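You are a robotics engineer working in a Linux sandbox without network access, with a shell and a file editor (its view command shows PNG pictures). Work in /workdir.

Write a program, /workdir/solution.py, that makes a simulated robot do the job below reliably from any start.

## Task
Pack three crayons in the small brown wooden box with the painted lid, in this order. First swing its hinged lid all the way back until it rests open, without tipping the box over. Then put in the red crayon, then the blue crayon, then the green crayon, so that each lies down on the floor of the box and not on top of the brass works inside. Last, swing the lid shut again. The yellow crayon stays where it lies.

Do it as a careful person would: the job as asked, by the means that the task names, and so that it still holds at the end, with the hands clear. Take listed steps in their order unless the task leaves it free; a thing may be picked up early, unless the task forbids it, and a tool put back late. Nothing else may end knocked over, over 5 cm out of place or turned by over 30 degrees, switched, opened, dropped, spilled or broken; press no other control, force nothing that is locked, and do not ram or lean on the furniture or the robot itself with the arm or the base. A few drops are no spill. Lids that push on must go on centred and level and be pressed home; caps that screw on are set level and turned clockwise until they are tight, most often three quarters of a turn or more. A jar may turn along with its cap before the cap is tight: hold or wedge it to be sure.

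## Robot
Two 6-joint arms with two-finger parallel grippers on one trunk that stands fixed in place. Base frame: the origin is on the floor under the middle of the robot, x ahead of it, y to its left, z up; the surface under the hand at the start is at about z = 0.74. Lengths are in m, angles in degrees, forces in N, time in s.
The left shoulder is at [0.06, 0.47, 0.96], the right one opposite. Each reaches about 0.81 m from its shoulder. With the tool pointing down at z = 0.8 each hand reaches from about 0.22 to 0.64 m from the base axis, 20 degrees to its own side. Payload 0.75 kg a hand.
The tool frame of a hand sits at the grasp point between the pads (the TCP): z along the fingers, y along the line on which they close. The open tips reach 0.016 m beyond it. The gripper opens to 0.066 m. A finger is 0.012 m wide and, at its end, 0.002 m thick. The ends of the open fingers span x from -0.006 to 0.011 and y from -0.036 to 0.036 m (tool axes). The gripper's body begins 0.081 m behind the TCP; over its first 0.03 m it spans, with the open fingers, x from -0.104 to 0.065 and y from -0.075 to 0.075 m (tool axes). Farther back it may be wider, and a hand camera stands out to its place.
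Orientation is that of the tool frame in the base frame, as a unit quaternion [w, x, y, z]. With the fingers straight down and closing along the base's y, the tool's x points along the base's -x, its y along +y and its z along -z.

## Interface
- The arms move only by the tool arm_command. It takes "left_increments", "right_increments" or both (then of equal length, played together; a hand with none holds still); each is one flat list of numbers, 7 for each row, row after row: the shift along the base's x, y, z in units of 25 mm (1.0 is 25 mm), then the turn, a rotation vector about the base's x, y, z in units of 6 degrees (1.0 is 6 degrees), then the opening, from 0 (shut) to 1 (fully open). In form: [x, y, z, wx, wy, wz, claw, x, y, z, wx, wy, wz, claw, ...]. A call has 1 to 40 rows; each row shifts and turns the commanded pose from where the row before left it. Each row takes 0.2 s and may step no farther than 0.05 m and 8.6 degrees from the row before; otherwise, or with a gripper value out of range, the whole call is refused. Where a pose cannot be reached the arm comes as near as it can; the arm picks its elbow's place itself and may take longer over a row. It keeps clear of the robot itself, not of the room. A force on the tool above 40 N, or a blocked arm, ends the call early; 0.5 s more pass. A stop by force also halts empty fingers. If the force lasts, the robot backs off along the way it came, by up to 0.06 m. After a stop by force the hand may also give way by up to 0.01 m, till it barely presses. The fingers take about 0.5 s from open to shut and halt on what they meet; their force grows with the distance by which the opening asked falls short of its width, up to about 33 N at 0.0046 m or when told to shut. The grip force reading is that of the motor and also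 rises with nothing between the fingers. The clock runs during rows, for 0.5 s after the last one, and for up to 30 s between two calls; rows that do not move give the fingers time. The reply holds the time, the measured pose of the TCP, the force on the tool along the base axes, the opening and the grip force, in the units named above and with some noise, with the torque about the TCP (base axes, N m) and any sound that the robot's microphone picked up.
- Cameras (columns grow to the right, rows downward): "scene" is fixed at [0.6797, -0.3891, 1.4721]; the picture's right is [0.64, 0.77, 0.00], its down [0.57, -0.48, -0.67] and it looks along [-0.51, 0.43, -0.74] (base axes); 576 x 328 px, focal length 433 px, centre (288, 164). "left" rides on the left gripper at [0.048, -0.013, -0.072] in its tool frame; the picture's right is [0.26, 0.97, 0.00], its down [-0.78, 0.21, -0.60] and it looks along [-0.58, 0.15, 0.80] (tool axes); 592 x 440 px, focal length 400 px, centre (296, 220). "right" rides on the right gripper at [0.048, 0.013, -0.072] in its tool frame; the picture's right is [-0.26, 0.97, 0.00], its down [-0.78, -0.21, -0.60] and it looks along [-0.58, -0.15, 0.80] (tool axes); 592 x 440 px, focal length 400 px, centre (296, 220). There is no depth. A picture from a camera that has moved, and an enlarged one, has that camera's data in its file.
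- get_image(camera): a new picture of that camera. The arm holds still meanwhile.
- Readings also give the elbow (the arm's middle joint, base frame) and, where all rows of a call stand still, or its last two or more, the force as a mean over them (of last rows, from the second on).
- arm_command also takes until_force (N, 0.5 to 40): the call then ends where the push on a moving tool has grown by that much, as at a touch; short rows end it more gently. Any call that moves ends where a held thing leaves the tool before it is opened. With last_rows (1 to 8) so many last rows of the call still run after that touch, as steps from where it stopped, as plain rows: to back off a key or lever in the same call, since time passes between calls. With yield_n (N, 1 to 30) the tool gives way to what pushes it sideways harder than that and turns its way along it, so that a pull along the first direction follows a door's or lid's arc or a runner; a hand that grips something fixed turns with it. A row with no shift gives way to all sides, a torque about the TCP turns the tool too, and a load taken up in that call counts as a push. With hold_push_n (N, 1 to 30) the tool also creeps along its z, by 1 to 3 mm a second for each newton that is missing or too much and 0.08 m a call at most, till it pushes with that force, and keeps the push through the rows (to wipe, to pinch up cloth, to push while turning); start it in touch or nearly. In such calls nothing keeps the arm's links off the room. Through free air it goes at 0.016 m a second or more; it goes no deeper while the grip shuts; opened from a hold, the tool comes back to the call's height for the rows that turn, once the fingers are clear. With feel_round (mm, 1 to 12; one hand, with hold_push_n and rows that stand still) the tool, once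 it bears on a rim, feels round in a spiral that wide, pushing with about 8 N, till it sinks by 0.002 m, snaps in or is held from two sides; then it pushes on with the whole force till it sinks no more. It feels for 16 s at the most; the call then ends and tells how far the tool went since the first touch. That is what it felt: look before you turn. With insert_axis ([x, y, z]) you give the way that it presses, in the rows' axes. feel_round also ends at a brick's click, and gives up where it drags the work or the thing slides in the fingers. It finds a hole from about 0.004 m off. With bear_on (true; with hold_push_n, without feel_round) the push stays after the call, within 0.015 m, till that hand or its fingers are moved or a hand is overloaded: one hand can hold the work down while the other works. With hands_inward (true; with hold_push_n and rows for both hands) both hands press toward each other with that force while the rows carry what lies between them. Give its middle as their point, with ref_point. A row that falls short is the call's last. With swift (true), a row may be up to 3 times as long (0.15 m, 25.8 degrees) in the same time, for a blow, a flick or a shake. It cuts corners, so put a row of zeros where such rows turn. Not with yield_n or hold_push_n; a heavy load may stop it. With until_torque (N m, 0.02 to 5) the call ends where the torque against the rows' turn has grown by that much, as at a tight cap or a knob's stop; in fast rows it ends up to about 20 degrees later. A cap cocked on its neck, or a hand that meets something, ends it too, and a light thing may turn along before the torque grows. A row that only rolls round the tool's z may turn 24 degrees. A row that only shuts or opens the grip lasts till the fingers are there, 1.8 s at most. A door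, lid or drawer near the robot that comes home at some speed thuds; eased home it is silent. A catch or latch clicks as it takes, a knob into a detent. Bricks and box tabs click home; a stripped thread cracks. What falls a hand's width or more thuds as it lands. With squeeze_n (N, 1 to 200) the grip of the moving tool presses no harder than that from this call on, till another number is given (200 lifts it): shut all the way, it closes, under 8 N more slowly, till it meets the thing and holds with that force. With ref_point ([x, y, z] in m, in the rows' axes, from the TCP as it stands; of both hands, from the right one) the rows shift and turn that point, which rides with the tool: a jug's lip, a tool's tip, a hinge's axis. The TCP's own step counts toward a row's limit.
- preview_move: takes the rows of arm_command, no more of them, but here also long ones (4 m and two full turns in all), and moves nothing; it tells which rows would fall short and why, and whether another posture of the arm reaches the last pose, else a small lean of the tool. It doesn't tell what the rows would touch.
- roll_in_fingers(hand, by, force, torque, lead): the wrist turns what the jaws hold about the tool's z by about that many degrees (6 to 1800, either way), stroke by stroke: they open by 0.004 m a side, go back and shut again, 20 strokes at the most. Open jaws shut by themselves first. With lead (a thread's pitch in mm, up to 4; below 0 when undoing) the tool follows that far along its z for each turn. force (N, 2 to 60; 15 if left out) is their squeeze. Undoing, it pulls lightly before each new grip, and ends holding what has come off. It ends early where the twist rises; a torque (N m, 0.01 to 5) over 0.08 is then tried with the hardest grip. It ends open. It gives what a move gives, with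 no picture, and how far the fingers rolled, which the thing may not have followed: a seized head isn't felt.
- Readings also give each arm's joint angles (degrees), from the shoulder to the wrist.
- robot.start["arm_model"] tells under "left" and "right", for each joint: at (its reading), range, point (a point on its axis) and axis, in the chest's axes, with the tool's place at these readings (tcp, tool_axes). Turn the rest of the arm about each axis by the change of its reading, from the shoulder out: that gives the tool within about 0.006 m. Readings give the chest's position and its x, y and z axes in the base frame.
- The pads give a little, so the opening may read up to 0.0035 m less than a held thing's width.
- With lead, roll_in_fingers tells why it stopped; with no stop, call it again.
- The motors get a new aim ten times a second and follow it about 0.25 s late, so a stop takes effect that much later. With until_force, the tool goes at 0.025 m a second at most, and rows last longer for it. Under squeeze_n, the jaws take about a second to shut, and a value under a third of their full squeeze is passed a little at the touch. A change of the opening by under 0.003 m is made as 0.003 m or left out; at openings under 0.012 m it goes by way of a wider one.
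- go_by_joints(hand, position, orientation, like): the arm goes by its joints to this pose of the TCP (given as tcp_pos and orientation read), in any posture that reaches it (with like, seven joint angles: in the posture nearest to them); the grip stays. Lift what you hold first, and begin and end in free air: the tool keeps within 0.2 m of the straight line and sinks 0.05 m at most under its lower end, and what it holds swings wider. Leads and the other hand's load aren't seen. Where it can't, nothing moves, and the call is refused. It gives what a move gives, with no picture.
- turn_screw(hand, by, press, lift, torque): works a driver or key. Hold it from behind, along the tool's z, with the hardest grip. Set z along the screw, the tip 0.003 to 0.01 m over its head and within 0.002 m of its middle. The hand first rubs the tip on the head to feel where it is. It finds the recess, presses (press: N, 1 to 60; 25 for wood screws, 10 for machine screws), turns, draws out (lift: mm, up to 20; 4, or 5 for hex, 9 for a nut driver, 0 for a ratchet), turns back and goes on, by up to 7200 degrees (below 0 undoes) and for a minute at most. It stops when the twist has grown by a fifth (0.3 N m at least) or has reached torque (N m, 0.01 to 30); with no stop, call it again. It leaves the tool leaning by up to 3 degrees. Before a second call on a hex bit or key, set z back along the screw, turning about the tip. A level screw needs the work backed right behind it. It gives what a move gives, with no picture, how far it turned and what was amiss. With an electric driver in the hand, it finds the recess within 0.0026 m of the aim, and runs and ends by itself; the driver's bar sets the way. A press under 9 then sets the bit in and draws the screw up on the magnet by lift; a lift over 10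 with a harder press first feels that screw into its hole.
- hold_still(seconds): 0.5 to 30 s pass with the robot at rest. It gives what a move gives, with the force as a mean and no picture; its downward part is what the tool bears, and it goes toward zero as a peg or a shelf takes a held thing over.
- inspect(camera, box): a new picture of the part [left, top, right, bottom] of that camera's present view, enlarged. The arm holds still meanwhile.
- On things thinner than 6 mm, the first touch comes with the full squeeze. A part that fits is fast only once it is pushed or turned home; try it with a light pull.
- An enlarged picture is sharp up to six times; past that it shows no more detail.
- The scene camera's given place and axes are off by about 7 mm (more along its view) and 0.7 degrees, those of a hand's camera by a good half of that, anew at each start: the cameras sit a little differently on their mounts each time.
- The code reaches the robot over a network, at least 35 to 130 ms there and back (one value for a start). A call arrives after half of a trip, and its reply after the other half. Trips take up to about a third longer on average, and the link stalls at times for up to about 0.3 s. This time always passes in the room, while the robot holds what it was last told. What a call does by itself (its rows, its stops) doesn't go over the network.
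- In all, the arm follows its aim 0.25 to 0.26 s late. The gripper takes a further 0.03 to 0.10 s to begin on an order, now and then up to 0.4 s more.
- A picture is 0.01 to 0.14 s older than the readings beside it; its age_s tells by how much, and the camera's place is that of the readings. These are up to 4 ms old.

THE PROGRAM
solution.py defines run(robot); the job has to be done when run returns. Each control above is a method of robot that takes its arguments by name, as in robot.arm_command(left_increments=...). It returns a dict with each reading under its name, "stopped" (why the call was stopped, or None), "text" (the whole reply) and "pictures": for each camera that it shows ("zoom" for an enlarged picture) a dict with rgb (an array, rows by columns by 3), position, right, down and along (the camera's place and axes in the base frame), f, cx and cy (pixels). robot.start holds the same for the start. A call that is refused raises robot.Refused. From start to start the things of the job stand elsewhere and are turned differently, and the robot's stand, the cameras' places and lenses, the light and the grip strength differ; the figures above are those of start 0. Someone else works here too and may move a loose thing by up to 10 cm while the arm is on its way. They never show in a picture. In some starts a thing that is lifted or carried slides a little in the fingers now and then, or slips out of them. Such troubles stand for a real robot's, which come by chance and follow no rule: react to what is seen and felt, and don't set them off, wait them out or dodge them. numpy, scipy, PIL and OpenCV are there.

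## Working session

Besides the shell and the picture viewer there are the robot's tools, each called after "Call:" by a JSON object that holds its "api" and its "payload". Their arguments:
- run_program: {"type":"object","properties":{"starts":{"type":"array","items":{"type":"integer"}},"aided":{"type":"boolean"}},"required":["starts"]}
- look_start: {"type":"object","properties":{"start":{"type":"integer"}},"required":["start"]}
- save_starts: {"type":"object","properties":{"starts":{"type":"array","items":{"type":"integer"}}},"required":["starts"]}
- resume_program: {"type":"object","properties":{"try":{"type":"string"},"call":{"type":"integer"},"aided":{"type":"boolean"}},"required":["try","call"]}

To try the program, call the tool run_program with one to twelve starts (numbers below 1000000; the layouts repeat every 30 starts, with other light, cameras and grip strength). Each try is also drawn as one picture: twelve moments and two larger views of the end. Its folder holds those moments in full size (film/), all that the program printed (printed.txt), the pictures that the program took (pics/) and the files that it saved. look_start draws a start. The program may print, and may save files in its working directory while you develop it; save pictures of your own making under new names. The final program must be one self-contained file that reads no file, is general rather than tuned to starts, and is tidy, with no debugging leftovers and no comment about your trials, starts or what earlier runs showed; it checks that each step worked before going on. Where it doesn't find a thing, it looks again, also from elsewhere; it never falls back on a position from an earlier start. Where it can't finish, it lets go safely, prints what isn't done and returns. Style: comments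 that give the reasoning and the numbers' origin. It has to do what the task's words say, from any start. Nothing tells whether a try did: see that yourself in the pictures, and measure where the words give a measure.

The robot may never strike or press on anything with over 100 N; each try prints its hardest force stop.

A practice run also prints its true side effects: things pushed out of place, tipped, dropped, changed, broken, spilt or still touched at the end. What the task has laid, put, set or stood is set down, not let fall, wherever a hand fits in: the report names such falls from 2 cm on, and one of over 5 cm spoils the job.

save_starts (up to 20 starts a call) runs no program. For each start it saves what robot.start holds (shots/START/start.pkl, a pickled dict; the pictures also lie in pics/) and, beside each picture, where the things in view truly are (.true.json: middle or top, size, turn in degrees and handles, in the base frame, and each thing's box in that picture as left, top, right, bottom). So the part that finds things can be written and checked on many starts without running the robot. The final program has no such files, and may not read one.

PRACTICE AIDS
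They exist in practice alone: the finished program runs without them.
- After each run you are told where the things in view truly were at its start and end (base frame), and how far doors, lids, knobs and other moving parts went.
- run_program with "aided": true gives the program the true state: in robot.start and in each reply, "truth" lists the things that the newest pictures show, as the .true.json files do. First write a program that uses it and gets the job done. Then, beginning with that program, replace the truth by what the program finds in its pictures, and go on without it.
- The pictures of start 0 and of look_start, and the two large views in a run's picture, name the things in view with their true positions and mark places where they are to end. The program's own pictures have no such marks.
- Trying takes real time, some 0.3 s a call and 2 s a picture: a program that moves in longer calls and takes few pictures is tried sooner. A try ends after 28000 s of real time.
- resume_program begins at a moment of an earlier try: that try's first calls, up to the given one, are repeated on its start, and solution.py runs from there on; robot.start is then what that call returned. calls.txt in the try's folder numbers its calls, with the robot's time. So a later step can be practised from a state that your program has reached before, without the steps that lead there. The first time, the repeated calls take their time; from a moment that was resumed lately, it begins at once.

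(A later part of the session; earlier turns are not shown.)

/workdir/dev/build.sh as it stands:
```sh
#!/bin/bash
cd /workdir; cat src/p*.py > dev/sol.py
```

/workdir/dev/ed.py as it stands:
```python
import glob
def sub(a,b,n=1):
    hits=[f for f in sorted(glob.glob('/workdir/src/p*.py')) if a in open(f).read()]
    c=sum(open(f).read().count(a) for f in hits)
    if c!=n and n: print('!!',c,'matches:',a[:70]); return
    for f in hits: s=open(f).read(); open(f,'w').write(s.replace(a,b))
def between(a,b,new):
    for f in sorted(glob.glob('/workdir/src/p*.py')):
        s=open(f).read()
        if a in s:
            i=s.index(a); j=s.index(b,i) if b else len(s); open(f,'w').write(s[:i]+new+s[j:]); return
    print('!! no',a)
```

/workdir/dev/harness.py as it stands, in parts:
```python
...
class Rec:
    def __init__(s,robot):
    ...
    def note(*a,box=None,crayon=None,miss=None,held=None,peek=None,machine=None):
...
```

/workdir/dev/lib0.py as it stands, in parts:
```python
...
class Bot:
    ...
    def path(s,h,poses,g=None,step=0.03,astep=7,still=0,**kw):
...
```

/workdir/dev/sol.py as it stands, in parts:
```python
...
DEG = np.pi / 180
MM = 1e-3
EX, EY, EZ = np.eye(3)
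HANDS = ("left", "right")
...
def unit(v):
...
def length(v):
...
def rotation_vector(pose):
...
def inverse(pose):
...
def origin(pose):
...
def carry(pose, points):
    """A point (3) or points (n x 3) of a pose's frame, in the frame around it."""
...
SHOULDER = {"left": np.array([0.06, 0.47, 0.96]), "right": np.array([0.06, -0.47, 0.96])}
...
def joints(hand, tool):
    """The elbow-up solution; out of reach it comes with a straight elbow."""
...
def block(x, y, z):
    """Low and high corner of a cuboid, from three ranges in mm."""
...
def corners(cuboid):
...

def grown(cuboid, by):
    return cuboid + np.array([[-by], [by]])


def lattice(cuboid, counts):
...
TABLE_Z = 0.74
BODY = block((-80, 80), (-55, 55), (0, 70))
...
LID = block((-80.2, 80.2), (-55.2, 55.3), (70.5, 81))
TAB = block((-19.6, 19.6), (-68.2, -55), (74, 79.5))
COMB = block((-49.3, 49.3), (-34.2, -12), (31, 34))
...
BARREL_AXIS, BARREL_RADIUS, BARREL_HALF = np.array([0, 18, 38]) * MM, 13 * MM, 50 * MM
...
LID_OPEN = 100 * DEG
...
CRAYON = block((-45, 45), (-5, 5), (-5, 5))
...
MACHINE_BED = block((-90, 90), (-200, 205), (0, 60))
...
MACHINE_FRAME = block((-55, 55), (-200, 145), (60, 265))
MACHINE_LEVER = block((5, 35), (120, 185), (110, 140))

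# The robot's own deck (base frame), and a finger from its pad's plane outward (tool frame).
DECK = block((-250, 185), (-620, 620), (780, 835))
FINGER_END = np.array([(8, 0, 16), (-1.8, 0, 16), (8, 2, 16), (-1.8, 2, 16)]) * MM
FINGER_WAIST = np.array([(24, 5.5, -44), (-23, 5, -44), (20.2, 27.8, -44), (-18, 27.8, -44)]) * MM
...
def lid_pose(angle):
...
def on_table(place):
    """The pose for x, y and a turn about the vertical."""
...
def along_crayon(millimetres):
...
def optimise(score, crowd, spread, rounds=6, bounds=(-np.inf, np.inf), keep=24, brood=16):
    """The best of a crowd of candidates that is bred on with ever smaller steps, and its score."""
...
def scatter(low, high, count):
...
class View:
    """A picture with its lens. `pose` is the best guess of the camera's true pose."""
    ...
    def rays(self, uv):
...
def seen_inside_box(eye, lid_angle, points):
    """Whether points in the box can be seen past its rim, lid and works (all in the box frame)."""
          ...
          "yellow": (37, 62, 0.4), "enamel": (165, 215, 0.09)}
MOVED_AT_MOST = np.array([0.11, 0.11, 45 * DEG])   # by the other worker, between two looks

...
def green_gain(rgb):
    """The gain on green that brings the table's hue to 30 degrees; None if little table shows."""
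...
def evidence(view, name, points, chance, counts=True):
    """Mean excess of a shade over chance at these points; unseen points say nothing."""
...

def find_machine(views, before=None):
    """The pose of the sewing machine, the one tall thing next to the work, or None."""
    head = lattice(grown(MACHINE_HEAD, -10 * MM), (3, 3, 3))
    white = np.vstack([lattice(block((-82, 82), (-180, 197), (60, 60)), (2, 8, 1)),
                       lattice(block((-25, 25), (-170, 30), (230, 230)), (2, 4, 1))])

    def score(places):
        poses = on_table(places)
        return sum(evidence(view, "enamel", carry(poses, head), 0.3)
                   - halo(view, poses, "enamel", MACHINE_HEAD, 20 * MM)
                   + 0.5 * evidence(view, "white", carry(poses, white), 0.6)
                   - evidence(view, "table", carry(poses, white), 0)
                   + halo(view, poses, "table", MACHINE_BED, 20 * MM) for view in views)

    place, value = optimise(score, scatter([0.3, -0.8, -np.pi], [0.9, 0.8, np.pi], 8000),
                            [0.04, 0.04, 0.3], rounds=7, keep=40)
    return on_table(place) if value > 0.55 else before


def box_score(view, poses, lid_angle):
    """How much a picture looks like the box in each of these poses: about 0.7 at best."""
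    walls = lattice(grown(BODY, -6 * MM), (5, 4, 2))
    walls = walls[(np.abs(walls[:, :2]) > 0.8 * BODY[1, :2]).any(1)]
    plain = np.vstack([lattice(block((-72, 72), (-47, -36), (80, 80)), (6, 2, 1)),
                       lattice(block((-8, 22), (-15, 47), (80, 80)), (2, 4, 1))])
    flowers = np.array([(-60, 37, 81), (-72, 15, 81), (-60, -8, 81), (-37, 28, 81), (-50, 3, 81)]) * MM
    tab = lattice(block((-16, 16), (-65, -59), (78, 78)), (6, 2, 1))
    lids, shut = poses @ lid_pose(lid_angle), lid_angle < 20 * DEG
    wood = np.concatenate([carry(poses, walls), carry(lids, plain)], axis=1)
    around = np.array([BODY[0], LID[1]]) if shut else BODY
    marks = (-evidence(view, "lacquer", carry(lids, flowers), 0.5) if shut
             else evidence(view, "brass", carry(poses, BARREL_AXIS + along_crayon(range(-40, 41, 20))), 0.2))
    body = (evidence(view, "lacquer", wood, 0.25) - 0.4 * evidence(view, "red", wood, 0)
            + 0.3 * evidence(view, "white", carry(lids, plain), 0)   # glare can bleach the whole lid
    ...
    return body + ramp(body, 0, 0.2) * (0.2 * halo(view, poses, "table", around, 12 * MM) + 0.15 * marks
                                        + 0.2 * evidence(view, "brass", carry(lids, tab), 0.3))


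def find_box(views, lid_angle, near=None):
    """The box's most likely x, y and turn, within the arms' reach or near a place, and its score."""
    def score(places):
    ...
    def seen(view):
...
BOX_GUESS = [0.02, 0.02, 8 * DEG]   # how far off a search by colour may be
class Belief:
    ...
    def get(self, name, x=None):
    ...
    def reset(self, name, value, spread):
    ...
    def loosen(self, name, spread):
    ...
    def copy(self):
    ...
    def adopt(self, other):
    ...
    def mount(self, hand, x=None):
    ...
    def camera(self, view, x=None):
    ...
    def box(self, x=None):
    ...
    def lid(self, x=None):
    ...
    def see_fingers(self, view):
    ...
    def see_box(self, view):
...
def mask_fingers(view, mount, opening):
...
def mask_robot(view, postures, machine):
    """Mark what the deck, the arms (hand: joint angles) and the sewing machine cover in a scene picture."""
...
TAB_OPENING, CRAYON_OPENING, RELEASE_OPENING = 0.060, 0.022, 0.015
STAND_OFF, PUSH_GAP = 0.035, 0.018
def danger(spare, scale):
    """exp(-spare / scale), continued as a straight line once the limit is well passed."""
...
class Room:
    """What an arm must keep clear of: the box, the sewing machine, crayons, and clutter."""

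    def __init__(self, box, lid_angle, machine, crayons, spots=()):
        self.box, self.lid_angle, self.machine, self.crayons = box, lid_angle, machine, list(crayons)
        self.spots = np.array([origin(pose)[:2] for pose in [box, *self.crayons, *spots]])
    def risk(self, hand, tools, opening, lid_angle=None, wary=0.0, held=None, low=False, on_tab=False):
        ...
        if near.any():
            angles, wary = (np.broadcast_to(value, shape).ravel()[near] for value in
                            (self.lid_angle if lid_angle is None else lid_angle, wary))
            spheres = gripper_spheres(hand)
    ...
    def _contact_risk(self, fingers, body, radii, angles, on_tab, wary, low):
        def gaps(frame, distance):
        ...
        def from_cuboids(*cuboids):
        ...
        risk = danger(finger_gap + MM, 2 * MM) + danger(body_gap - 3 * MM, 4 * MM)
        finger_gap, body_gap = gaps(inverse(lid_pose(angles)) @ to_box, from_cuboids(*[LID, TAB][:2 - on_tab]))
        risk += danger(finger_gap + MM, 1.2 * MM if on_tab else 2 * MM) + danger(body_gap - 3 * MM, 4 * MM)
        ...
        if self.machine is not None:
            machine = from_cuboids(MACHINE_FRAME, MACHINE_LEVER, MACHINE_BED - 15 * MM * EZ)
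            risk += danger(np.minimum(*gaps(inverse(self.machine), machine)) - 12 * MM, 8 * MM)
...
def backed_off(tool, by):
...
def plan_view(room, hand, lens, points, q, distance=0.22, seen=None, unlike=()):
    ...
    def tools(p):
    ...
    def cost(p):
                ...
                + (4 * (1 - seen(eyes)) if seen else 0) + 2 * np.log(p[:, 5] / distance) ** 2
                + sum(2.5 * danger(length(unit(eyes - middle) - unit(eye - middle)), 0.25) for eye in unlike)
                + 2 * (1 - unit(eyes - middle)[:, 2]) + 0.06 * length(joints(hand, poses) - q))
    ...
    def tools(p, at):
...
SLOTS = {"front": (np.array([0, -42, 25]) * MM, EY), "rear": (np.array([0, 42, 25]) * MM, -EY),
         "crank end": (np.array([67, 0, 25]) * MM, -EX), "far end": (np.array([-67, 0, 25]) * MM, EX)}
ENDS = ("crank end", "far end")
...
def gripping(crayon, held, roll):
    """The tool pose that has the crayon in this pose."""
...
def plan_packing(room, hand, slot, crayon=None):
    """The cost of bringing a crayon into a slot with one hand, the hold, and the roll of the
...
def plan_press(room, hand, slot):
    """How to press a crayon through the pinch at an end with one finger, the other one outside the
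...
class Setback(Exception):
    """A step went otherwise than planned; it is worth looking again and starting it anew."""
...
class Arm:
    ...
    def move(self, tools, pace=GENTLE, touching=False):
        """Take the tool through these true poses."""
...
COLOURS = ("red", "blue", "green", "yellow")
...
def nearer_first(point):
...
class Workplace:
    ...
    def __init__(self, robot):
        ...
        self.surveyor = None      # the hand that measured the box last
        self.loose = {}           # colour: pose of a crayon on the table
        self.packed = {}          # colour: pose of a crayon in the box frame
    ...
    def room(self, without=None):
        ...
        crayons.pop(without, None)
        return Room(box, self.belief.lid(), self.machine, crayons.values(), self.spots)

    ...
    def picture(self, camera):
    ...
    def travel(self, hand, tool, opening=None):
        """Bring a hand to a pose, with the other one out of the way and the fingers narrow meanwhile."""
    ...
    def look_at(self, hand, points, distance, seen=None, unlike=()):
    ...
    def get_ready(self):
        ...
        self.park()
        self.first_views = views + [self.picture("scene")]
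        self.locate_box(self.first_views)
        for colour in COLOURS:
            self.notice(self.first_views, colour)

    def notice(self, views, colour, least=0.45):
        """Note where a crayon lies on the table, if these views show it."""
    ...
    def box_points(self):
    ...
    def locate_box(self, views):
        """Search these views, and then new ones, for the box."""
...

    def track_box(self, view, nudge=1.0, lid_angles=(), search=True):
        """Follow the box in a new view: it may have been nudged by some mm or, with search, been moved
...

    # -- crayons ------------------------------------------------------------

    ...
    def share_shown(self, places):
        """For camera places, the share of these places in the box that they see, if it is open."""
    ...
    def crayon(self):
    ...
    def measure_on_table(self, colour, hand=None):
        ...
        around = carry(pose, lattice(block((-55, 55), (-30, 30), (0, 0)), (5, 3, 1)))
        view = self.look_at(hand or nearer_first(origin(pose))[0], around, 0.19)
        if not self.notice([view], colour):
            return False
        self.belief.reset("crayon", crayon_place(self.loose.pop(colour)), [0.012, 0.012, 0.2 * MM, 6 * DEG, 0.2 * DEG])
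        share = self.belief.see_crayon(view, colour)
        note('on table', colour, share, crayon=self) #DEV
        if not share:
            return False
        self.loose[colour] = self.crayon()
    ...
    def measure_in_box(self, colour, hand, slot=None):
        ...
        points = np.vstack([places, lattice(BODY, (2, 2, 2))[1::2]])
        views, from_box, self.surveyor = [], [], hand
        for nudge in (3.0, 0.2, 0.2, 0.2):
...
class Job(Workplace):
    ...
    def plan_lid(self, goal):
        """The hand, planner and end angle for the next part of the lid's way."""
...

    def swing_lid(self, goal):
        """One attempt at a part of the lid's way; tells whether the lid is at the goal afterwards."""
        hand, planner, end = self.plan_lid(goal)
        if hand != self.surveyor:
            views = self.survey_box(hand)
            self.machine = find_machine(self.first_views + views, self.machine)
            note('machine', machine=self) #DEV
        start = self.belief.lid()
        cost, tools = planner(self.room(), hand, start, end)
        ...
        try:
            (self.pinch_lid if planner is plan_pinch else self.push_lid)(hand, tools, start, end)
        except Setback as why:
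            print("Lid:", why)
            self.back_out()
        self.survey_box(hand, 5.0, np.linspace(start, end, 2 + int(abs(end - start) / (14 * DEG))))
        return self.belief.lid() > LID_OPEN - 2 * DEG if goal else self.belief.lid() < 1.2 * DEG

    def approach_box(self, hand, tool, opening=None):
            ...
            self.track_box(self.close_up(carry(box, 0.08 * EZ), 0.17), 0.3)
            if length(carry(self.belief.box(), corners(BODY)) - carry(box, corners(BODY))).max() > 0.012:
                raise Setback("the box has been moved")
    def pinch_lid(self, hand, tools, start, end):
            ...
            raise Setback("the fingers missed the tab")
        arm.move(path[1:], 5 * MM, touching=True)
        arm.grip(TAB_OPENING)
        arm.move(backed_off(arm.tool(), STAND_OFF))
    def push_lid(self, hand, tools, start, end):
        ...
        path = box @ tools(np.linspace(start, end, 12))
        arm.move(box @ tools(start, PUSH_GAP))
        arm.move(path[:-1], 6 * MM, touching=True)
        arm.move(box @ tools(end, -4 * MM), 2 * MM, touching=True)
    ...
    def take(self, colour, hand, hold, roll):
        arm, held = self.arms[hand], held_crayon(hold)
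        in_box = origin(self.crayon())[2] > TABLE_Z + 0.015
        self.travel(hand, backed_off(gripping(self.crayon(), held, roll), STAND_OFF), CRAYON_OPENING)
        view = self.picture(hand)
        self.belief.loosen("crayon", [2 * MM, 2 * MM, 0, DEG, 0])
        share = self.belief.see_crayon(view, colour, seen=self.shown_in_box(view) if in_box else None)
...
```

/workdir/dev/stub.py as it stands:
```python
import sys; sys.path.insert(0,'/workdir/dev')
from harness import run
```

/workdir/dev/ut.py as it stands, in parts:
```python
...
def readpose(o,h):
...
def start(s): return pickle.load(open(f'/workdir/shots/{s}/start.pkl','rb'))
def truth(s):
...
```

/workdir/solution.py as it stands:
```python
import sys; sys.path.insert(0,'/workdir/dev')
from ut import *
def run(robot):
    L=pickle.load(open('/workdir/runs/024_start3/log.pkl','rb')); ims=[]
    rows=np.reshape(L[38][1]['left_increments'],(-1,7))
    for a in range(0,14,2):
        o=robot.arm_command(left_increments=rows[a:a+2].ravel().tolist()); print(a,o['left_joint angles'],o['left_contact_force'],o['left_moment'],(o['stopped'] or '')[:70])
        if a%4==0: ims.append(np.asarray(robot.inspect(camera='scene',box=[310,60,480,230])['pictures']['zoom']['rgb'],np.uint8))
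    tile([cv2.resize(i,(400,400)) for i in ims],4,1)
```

View /workdir/tmp/a.png

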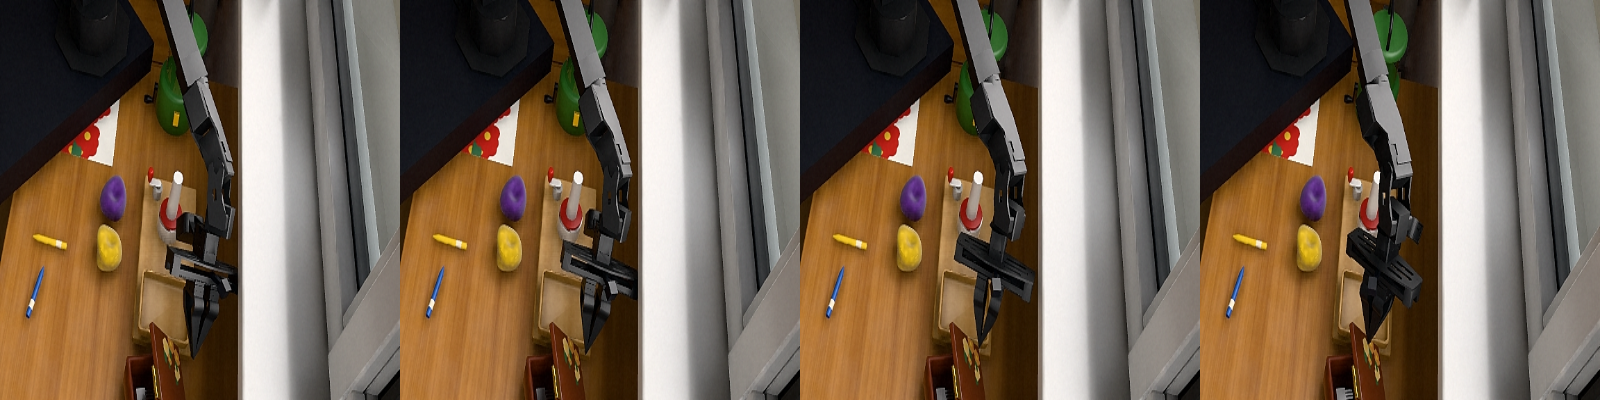

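```bash
cd /workdir/dev; cp stub.py ../solution.py; cat > e1.py <<'E'
from ed import *
sub('''MACHINE_LEVER = block((5, 35), (120, 185), (110, 140))
''','''MACHINE_LEVER = block((5, 35), (120, 185), (110, 140))
# It stands square on the table, so it also tells where the window sill overhangs from behind.
SILL = block((160, 900), (-2000, 2000), (245, 325))
WALL = block((230, 900), (-2000, 2000), (0, 2000))
''')
sub("machine = from_cuboids(MACHINE_FRAME, MACHINE_LEVER, MACHINE_BED - 15 * MM * EZ)","machine = from_cuboids(MACHINE_FRAME, MACHINE_LEVER, MACHINE_BED - 15 * MM * EZ, SILL, WALL)")
sub('''def find_machine(views, before=None):
    """The pose of the sewing machine, the one tall thing next to the work, or None."""
''','''def squared(views, heading):
    """The heading near this one that the long level edges in these views share."""
    offsets = [0.0]
    for view in views:
        edges = cv2.Canny(view.rgb.clip(0, 255).astype(np.uint8), 40, 100) * (1 - view.hidden)
        lines = cv2.HoughLinesP(edges, 1, 0.25 * DEG, 40, minLineLength=60, maxLineGap=3)
        for ends in () if lines is None else lines.reshape(-1, 2, 2):
            x, y, _ = np.cross(*view.rays(ends))
            offset = (np.arctan2(y, x) - heading + 45 * DEG) % (90 * DEG) - 45 * DEG
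            offsets += [offset] * int(length(ends[1] - ends[0]) / 20) if abs(offset) < 12 * DEG else []
    return heading + np.median(offsets)


def find_machine(views, before=None):
    """The pose of the sewing machine, the one tall thing next to the work, or None."""
''')
sub('''    return on_table(place) if value > 0.55 else before''','''    place[2] = squared([view for view in views if view.camera == "scene"], place[2])
    place, _ = optimise(score, place + scatter([-0.03, -0.03, 0], [0.03, 0.03, 0], 300), [0.005, 0.005, 0], 3)
    return on_table(place) if value > 0.55 else before''')
# lid range in Room
sub('''    def __init__(self, box, lid_angle, machine, crayons, spots=()):
        self.box, self.lid_angle, self.machine, self.crayons = box, lid_angle, machine, list(crayons)''','''    def __init__(self, box, lid_angles, machine, crayons, spots=()):
        self.box, self.lid_angles, self.machine, self.crayons = box, lid_angles, machine, list(crayons)''')
sub('''            angles, wary = (np.broadcast_to(value, shape).ravel()[near] for value in
                            (self.lid_angle if lid_angle is None else lid_angle, wary))''','''            wary, *angles = (np.broadcast_to(value, shape).ravel()[near] for value in
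                             (wary, *(self.lid_angles if lid_angle is None else [lid_angle])))''')
sub('''        finger_gap, body_gap = gaps(inverse(lid_pose(angles)) @ to_box, from_cuboids(*[LID, TAB][:2 - on_tab]))''','''        lid = from_cuboids(LID) if on_tab else from_cuboids(LID, TAB)
        finger_gap, body_gap = np.min([gaps(inverse(lid_pose(each)) @ to_box, lid) for each in angles], axis=0)''')
sub("return Room(box, self.belief.lid(), self.machine, crayons.values(), self.spots)","return Room(box, self.lid_range or [self.belief.lid()], self.machine, crayons.values(), self.spots)")
sub('''        self.loose = {}  ''','''        self.lid_range = []       # angles that the lid may have, from a touch till the next look
        self.loose = {}  ''')
between("    def track_box(self","    # -- crayons -----",'''    def track_box(self, view, nudge=1.0, search=True):
        """Follow the box in a new view: it may have been nudged by some mm or, with search, been moved
        far by someone. Tells whether it was seen."""
        def fit(angle, place=None):
            trial = self.belief.copy()
            trial.loosen("box", nudge * np.array([MM, MM, 0.6 * DEG]))
            trial.loosen("lid", [0.3 * nudge * DEG])
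            if self.lid_range:
                trial.reset("lid", angle, [5 * DEG])
            if place is not None:
                trial.reset("box", place, BOX_GUESS)
            share = trial.see_box(view)
            view.pose = trial.camera(view)
            return share and share + 0.3 * brass_score(view, trial.box(), trial.lid()), share, trial

        angles = self.lid_range or [self.belief.lid()]
        merit, share, best = max(map(fit, angles), key=cost_of)
        for angle in {angles[0], angles[-1]} if search and share < 0.8 else ():
            view.pose = self.belief.camera(view)
            place, score = find_box([view], angle, self.belief.get("box"))
            far = fit(angle, place) if score > 0.3 else (0, 0, None)
            note('  far', score, far[:2], merit) #DEV
            if far[0] > merit + 0.12 and far[1] > 0.65:
                merit, share, best = far
        if share:
            self.belief.adopt(best)
            self.lid_range = []
        view.pose = self.belief.camera(view)
        note('track', view.camera, share, merit - share, box=self) #DEV
        return share > 0

    def survey_box(self, hand, nudge=1.0):
        """Measure box and lid from two sides with the hand that is going to work on them."""
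        views, tried = [], []
        for _ in range(5):
            tried.append(self.look_at(hand, self.box_points(), 0.27, self.share_shown(corners(COMB) + 4 * MM * EZ), tried))
            if self.track_box(tried[-1], 1.0 if views else nudge):
                views.append(tried[-1])
                if len(views) == 2:
                    self.surveyor = hand
                    return views
            elif not views:
                self.locate_box([])
        raise Setback("the box cannot be made out")

''')
sub('''def find_box(views''','''def brass_score(view, box, lid_angle):
    """From -1 to 1, how well the brass of tab and barrel shows just where it should. The outline
    alone is much the same with the lid shut as with the lid gone."""
    barrel = BARREL_AXIS + (BARREL_RADIUS + MM) * EZ + along_crayon(range(-40, 41, 10))
    bare = seen_inside_box(carry(inverse(box), origin(view.pose)), lid_angle, barrel)
    return (evidence(view, "brass", carry(box, barrel), 0.5, bare) - evidence(view, "brass", carry(box, barrel), 0.5, ~bare)
            + evidence(view, "brass", carry(box @ lid_pose(lid_angle), TAB_POINTS), 0.5))


def find_box(views''')
sub("    tab = lattice(block((-16, 16), (-65, -59), (78, 78)), (6, 2, 1))\n","")
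sub("carry(lids, tab), 0.3","carry(lids, TAB_POINTS), 0.3")
sub("MOVED_AT_MOST = ","TAB_POINTS = lattice(block((-16, 16), (-65, -59), (78, 78)), (6, 2, 1))\nMOVED_AT_MOST = ")
between("        try:\n            (self.pinch_lid if","        return self.belief.lid() > LID_OPEN",'''        (self.pinch_lid if planner is plan_pinch else self.push_lid)(hand, tools, start, end)
        self.survey_box(hand, 5.0)
''')
between("    def swing_lid(self","        if hand != self.surveyor:\n            views",'''    def swing_lid(self, goal):
        """Tell whether the lid is at the goal; if not, take it a part of the way."""
        if self.lid_range:
            self.survey_box(self.surveyor, 5.0)
        if self.belief.lid() > LID_OPEN - 2 * DEG if goal else self.belief.lid() < 1.2 * DEG:
            return True
        hand, planner, end = self.plan_lid(goal)
''')
sub('''        self.survey_box(hand, 5.0)
        return self.belief.lid() > LID_OPEN - 2 * DEG if goal else self.belief.lid() < 1.2 * DEG
''','''        return False

    def expect_lid(self, start, end):
        self.lid_range = list(np.linspace(start, end, 2 + int(abs(end - start) / (14 * DEG))))
        self.belief.reset("lid", end, [5 * DEG])
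''')
sub('''        arm.move(path[1:], 5 * MM, touching=True)
''','''        self.expect_lid(start, end)
        arm.move(path[1:], 5 * MM, touching=True)
''')
sub('''        arm.move(box @ tools(start, PUSH_GAP))
''','''        self.expect_lid(start, end)
        arm.move(box @ tools(start, PUSH_GAP))
''')
sub("sum(2.5 * danger(length(unit(eyes - middle) - unit(eye - middle)), 0.25) for eye in unlike)","sum(2.5 * danger(length(unit(eyes - middle) - unit(eye - middle)), 0.25) for eye in unlike[-2:])")
# take: measure with the taking hand
sub('''        self.travel(hand, backed_off(gripping(self.crayon(), held, roll), STAND_OFF), CRAYON_OPENING)
        view = self.picture(hand)
        self.belief.loosen("crayon", [2 * MM, 2 * MM, 0, DEG, 0])''','''        if hand != self.witness and not (self.measure_in_box if in_box else self.measure_on_table)(colour, hand):
            raise Setback(f"the {colour} crayon is not where it was")
        self.travel(hand, backed_off(gripping(self.crayon(), held, roll), STAND_OFF), CRAYON_OPENING)
        view = self.picture(hand)
        self.belief.loosen("crayon", [2.5 * MM, 2.5 * MM, 0, 2 * DEG, 0])''')
sub('''        view = self.look_at(hand or nearer_first(origin(pose))[0], around, 0.19)
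''','''        self.witness = hand or nearer_first(origin(pose))[0]
        view = self.look_at(self.witness, around, 0.19)
''')
sub("views, from_box, self.surveyor = [], [], hand","views, from_box, self.surveyor, self.witness = [], [], hand, hand")
sub('''        self.lid_range = []       # angles''','''        self.witness = None       # the hand that measured a crayon last
        self.lid_range = []       # angles''')
E
python e1.py; ./build.sh; sed -i 's/Room(tr\[.box.\],LID_OPEN/Room(tr["box"],[LID_OPEN]/' t_*.py; cat t_find.py; cat t_plan.py
```

```text
from ut import *
E=pickle.load(open('/workdir/tmp/mounts.pkl','rb'))
def err(A,B,sym=False):
    if A is None: return 'None'
    D=inverse(B)@A; a=rotation_vector(D)[2]/DEG
    return f'{length(origin(D)[:2])*1000:.0f}/{a:.0f}'
oo=sol.optimise; last=[0]
def o2(*a,**k): r=oo(*a,**k); last[0]=r[1]; return r
sol.optimise=o2
ims=[]
for s in eval(sys.argv[1]):
    st=start(s); tr=truth(s); B=Belief(); Q={h:joints(h,readpose(st,h)) for h in HANDS}; V=[]; o=f'{s:2d}'; t=time.time()
    for h in HANDS:
        v=View(st['pictures'][h],h,Q[h]); q=B.see_fingers(v); mask_fingers(v,B.mount(h),.066); v.pose=B.camera(v); V.append(v)
        o+=f' {q:.2f}'+0*(f"({length(origin(B.mount(h))-E[s,h][:3]-[.0482,-.0128 if h=='left' else .0128,-.0722])*1000:.1f})" if s<30 else '')
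    v=View(st['pictures']['scene'],'scene'); mask_robot(v,Q); V.append(v)
    for x in V: x.rgb[...,1]*=green_gain(x.rgb) or 1
    o+=f" M {err(find_machine(V),tr['machine'])} {last[0]:.2f}"
    p,q=find_box(V,0); o+=f" B {err(on_table(p),tr['box'])} {q:.2f}"
    p,q=find_box(V[2:],0); o+=f" Bs {err(on_table(p),tr['box'])} {q:.2f}"
    for c in('red','blue','green','yellow'):
        p,q=find_crayon_on_table(v,c); o+=f" {c[0]} {err(None if p is None else crayon_pose(p),tr[c])} {q:.2f}"
    print(o,f'{time.time()-t:.0f}s')
    if s in(24,27): ims+=[(x.rgb+x.hidden[...,None]*[0,0,90]).clip(0,255).astype(np.uint8) for x in V[2:]]+[(np.dstack([shade_map(x,n) for n in('lacquer','red','brass')])*255).astype(np.uint8) for x in V[2:]]
if ims: tile(ims,2)
from ut import *
for s,hs in eval(sys.argv[1]):
    tr=truth(s); room=Room(tr['box'],0,tr['machine'],[tr[c] for c in('red','blue','green','yellow')]); t=time.time()
    print(s,[round(length((origin(tr['box'])-SHOULDER[h])[:2]),2).item() for h in HANDS])
    for f,a,b in ((plan_pinch,0,25),(plan_pinch,0,40),(plan_pinch,0,55),(plan_push,25,60),(plan_push,40,100)):
      for h in HANDS:
        if h[0] in hs: print(a,b,end=''); f(room,h,a*DEG,b*DEG)
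print(time.time()-t)
```

```bash
cd /workdir/dev; cat > e1.py <<'E'
from ed import *
sub('''        in_box = origin(self.crayon())[2] > TABLE_Z + 0.015
        if hand != self.witness and not (self.measure_in_box if in_box else self.measure_on_table)(colour, hand):
            raise Setback(f"the {colour} crayon is not where it was")
''','''        planned = self.crayon()
        in_box = origin(planned)[2] > TABLE_Z + 0.015
        if hand != self.witness:
            found = (self.measure_in_box if in_box else self.measure_on_table)(colour, hand)
            if not found or displacement(CRAYON, planned, self.crayon()) > 0.025:
                raise Setback(f"the {colour} crayon is not where it was")
''')
sub("length(carry(self.belief.box(), corners(BODY)) - carry(box, corners(BODY))).max() > 0.012","displacement(BODY, box, self.belief.box()) > 0.012")
sub('''def grown(cuboid, by):''','''def displacement(cuboid, before, after):
    return length(carry(after, corners(cuboid)) - carry(before, corners(cuboid))).max()


def grown(cuboid, by):''')
E
python e1.py; ./build.sh; cat > t_mach.py <<'E'
from ut import *
for s in eval(sys.argv[1]):
    st=start(s); tr=truth(s); B=Belief(); Q={h:joints(h,readpose(st,h)) for h in HANDS}; V=[]
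    for h in HANDS:
        v=View(st['pictures'][h],h,Q[h]); q=B.see_fingers(v); mask_fingers(v,B.mount(h),.066); v.pose=B.camera(v); V.append(v)
    v=View(st['pictures']['scene'],'scene'); mask_robot(v,Q,None); V.append(v)
    for x in V: x.rgb[...,1]*=green_gain(x.rgb) or 1
    M=find_machine(V)
    print(s,None if M is None else ((origin(inverse(tr['machine'])@M)[:2]/MM).round(),round(rotation_vector(inverse(tr['machine'])@M)[2]/DEG,1).item()),end=' | ',flush=True)
E
cat > t_all.py <<'E'
from ut import *
for s in eval(sys.argv[1]):
    tr=truth(s); C=[tr[c] for c in('red','blue','green','yellow')]; room=Room(tr['box'],[0],tr['machine'],C); H=[h for h in HANDS if length((origin(tr['box'])-SHOULDER[h])[:2])<.8]
    o=f'{s}'
    for f,a,b in ((plan_pinch,0,55),(plan_push,55,100),(plan_push,100,0)): o+=f' {f.__name__[5:]} {min(f(room,h,a*DEG,b*DEG)[0] for h in H):.1f}'
    room=Room(tr['box'],[LID_OPEN],tr['machine'],C[3:],C)
    for sl in SLOTS: o+=f' {sl[:2]} {min(plan_packing(room,h,sl)[0] for h in H):.1f}'+(f'/{min(plan_press(room,h,sl)[0] for h in H):.1f}' if sl in ENDS else '')
    print(o,flush=True)
E
export OMP_NUM_THREADS=1; python t_mach.py 'range(30)' | sed 's/array//g' & python t_all.py '[3,9,12,17]' > /tmp/o2; wait; echo; cat /tmp/o2
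```

```text
0 (([-13.,  27.]), -0.8) | 1 (([10., -2.]), -0.0) | 2 (([ 9., -0.]), -0.2) | 3 (([4., 4.]), 0.5) | 4 (([-2.,  9.]), -1.3) | 5 (([ 1., 17.]), 0.2) | 6 (([ -1., -14.]), -0.8) | 7 (([-6., 20.]), -0.3) | 8 (([11.,  5.]), 0.3) | 9 (([1., 1.]), -0.3) | 10 (([ -1., -16.]), -0.1) | 11 (([13.,  9.]), 0.6) | 12 (([7., 9.]), 0.2) | 13 (([ -3., -14.]), -0.1) | 14 (([ 12., -10.]), 0.4) | 15 (([-9., 38.]), -0.1) | 16 (([ 8., -3.]), -0.4) | 17 (([ -3., -10.]), -0.6) | 18 (([ 3., -4.]), 0.0) | 19 (([ 6., 13.]), 0.0) | 20 (([ -5., -18.]), 0.2) | 21 (([ -1., -11.]), 0.2) | 22 (([-10.,  43.]), -0.2) | 23 (([-10.,   1.]), 1.6) | 24 (([12., -4.]), -0.5) | 25 (([ 0., -8.]), 0.2) | 26 (([ 2., -3.]), -0.5) | 27 (([ -0., -11.]), -0.1) | 28 (([-7., 24.]), 0.3) | 29 (([ 10., -15.]), -0.2) | 
3 pinch 1.3 push 0.1 push 0.1 fr 0.4 re 0.5 cr 18.1/68.9 fa 1.4/0.4
9 pinch 0.2 push 0.1 push 0.6 fr 0.4 re 0.5 cr 0.7/0.5 fa 0.6/1.3
12 pinch 1.5 push 0.1 push 0.1 fr 0.4 re 0.5 cr 1.4/0.5 fa 13.1/5.8
17 pinch 2.8 push 0.8 push 0.1 fr 1.1 re 1.2 cr 16.3/37.5 fa 1.7/1.0
```

```bash
cd /workdir/dev; cat > e1.py <<'E'
from ed import *
sub('''        self.first_views = views + [self.picture("scene")]
        self.locate_box(self.first_views)
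        for colour in COLOURS:
            self.notice(self.first_views, colour)
''','''        views.append(self.picture("scene"))
        self.first_views = views + [self.picture(hand) for hand in HANDS]
        self.machine = find_machine(self.first_views, self.machine)
        note('machine', machine=self) #DEV
        self.locate_box(views)
        for colour in COLOURS:
            self.notice(views, colour)
''')
E
python e1.py; ./build.sh; cat > sm.sh <<'E'
#!/bin/bash
for d in /workdir/runs/$1*; do echo "== $(basename $d)"; grep -h machine $d/notes.txt | tail -2 | cut -c5- | tr '\n' ' '; echo; grep -B1 "Done: pack" $d/notes.txt | grep "in box" | sed 's/err.*true/ true/; s/inbox//g; s/in box//; s/ z .*//' | tr '\n' ' '; echo; done
E
chmod +x sm.sh
```

```text
(no output)
```

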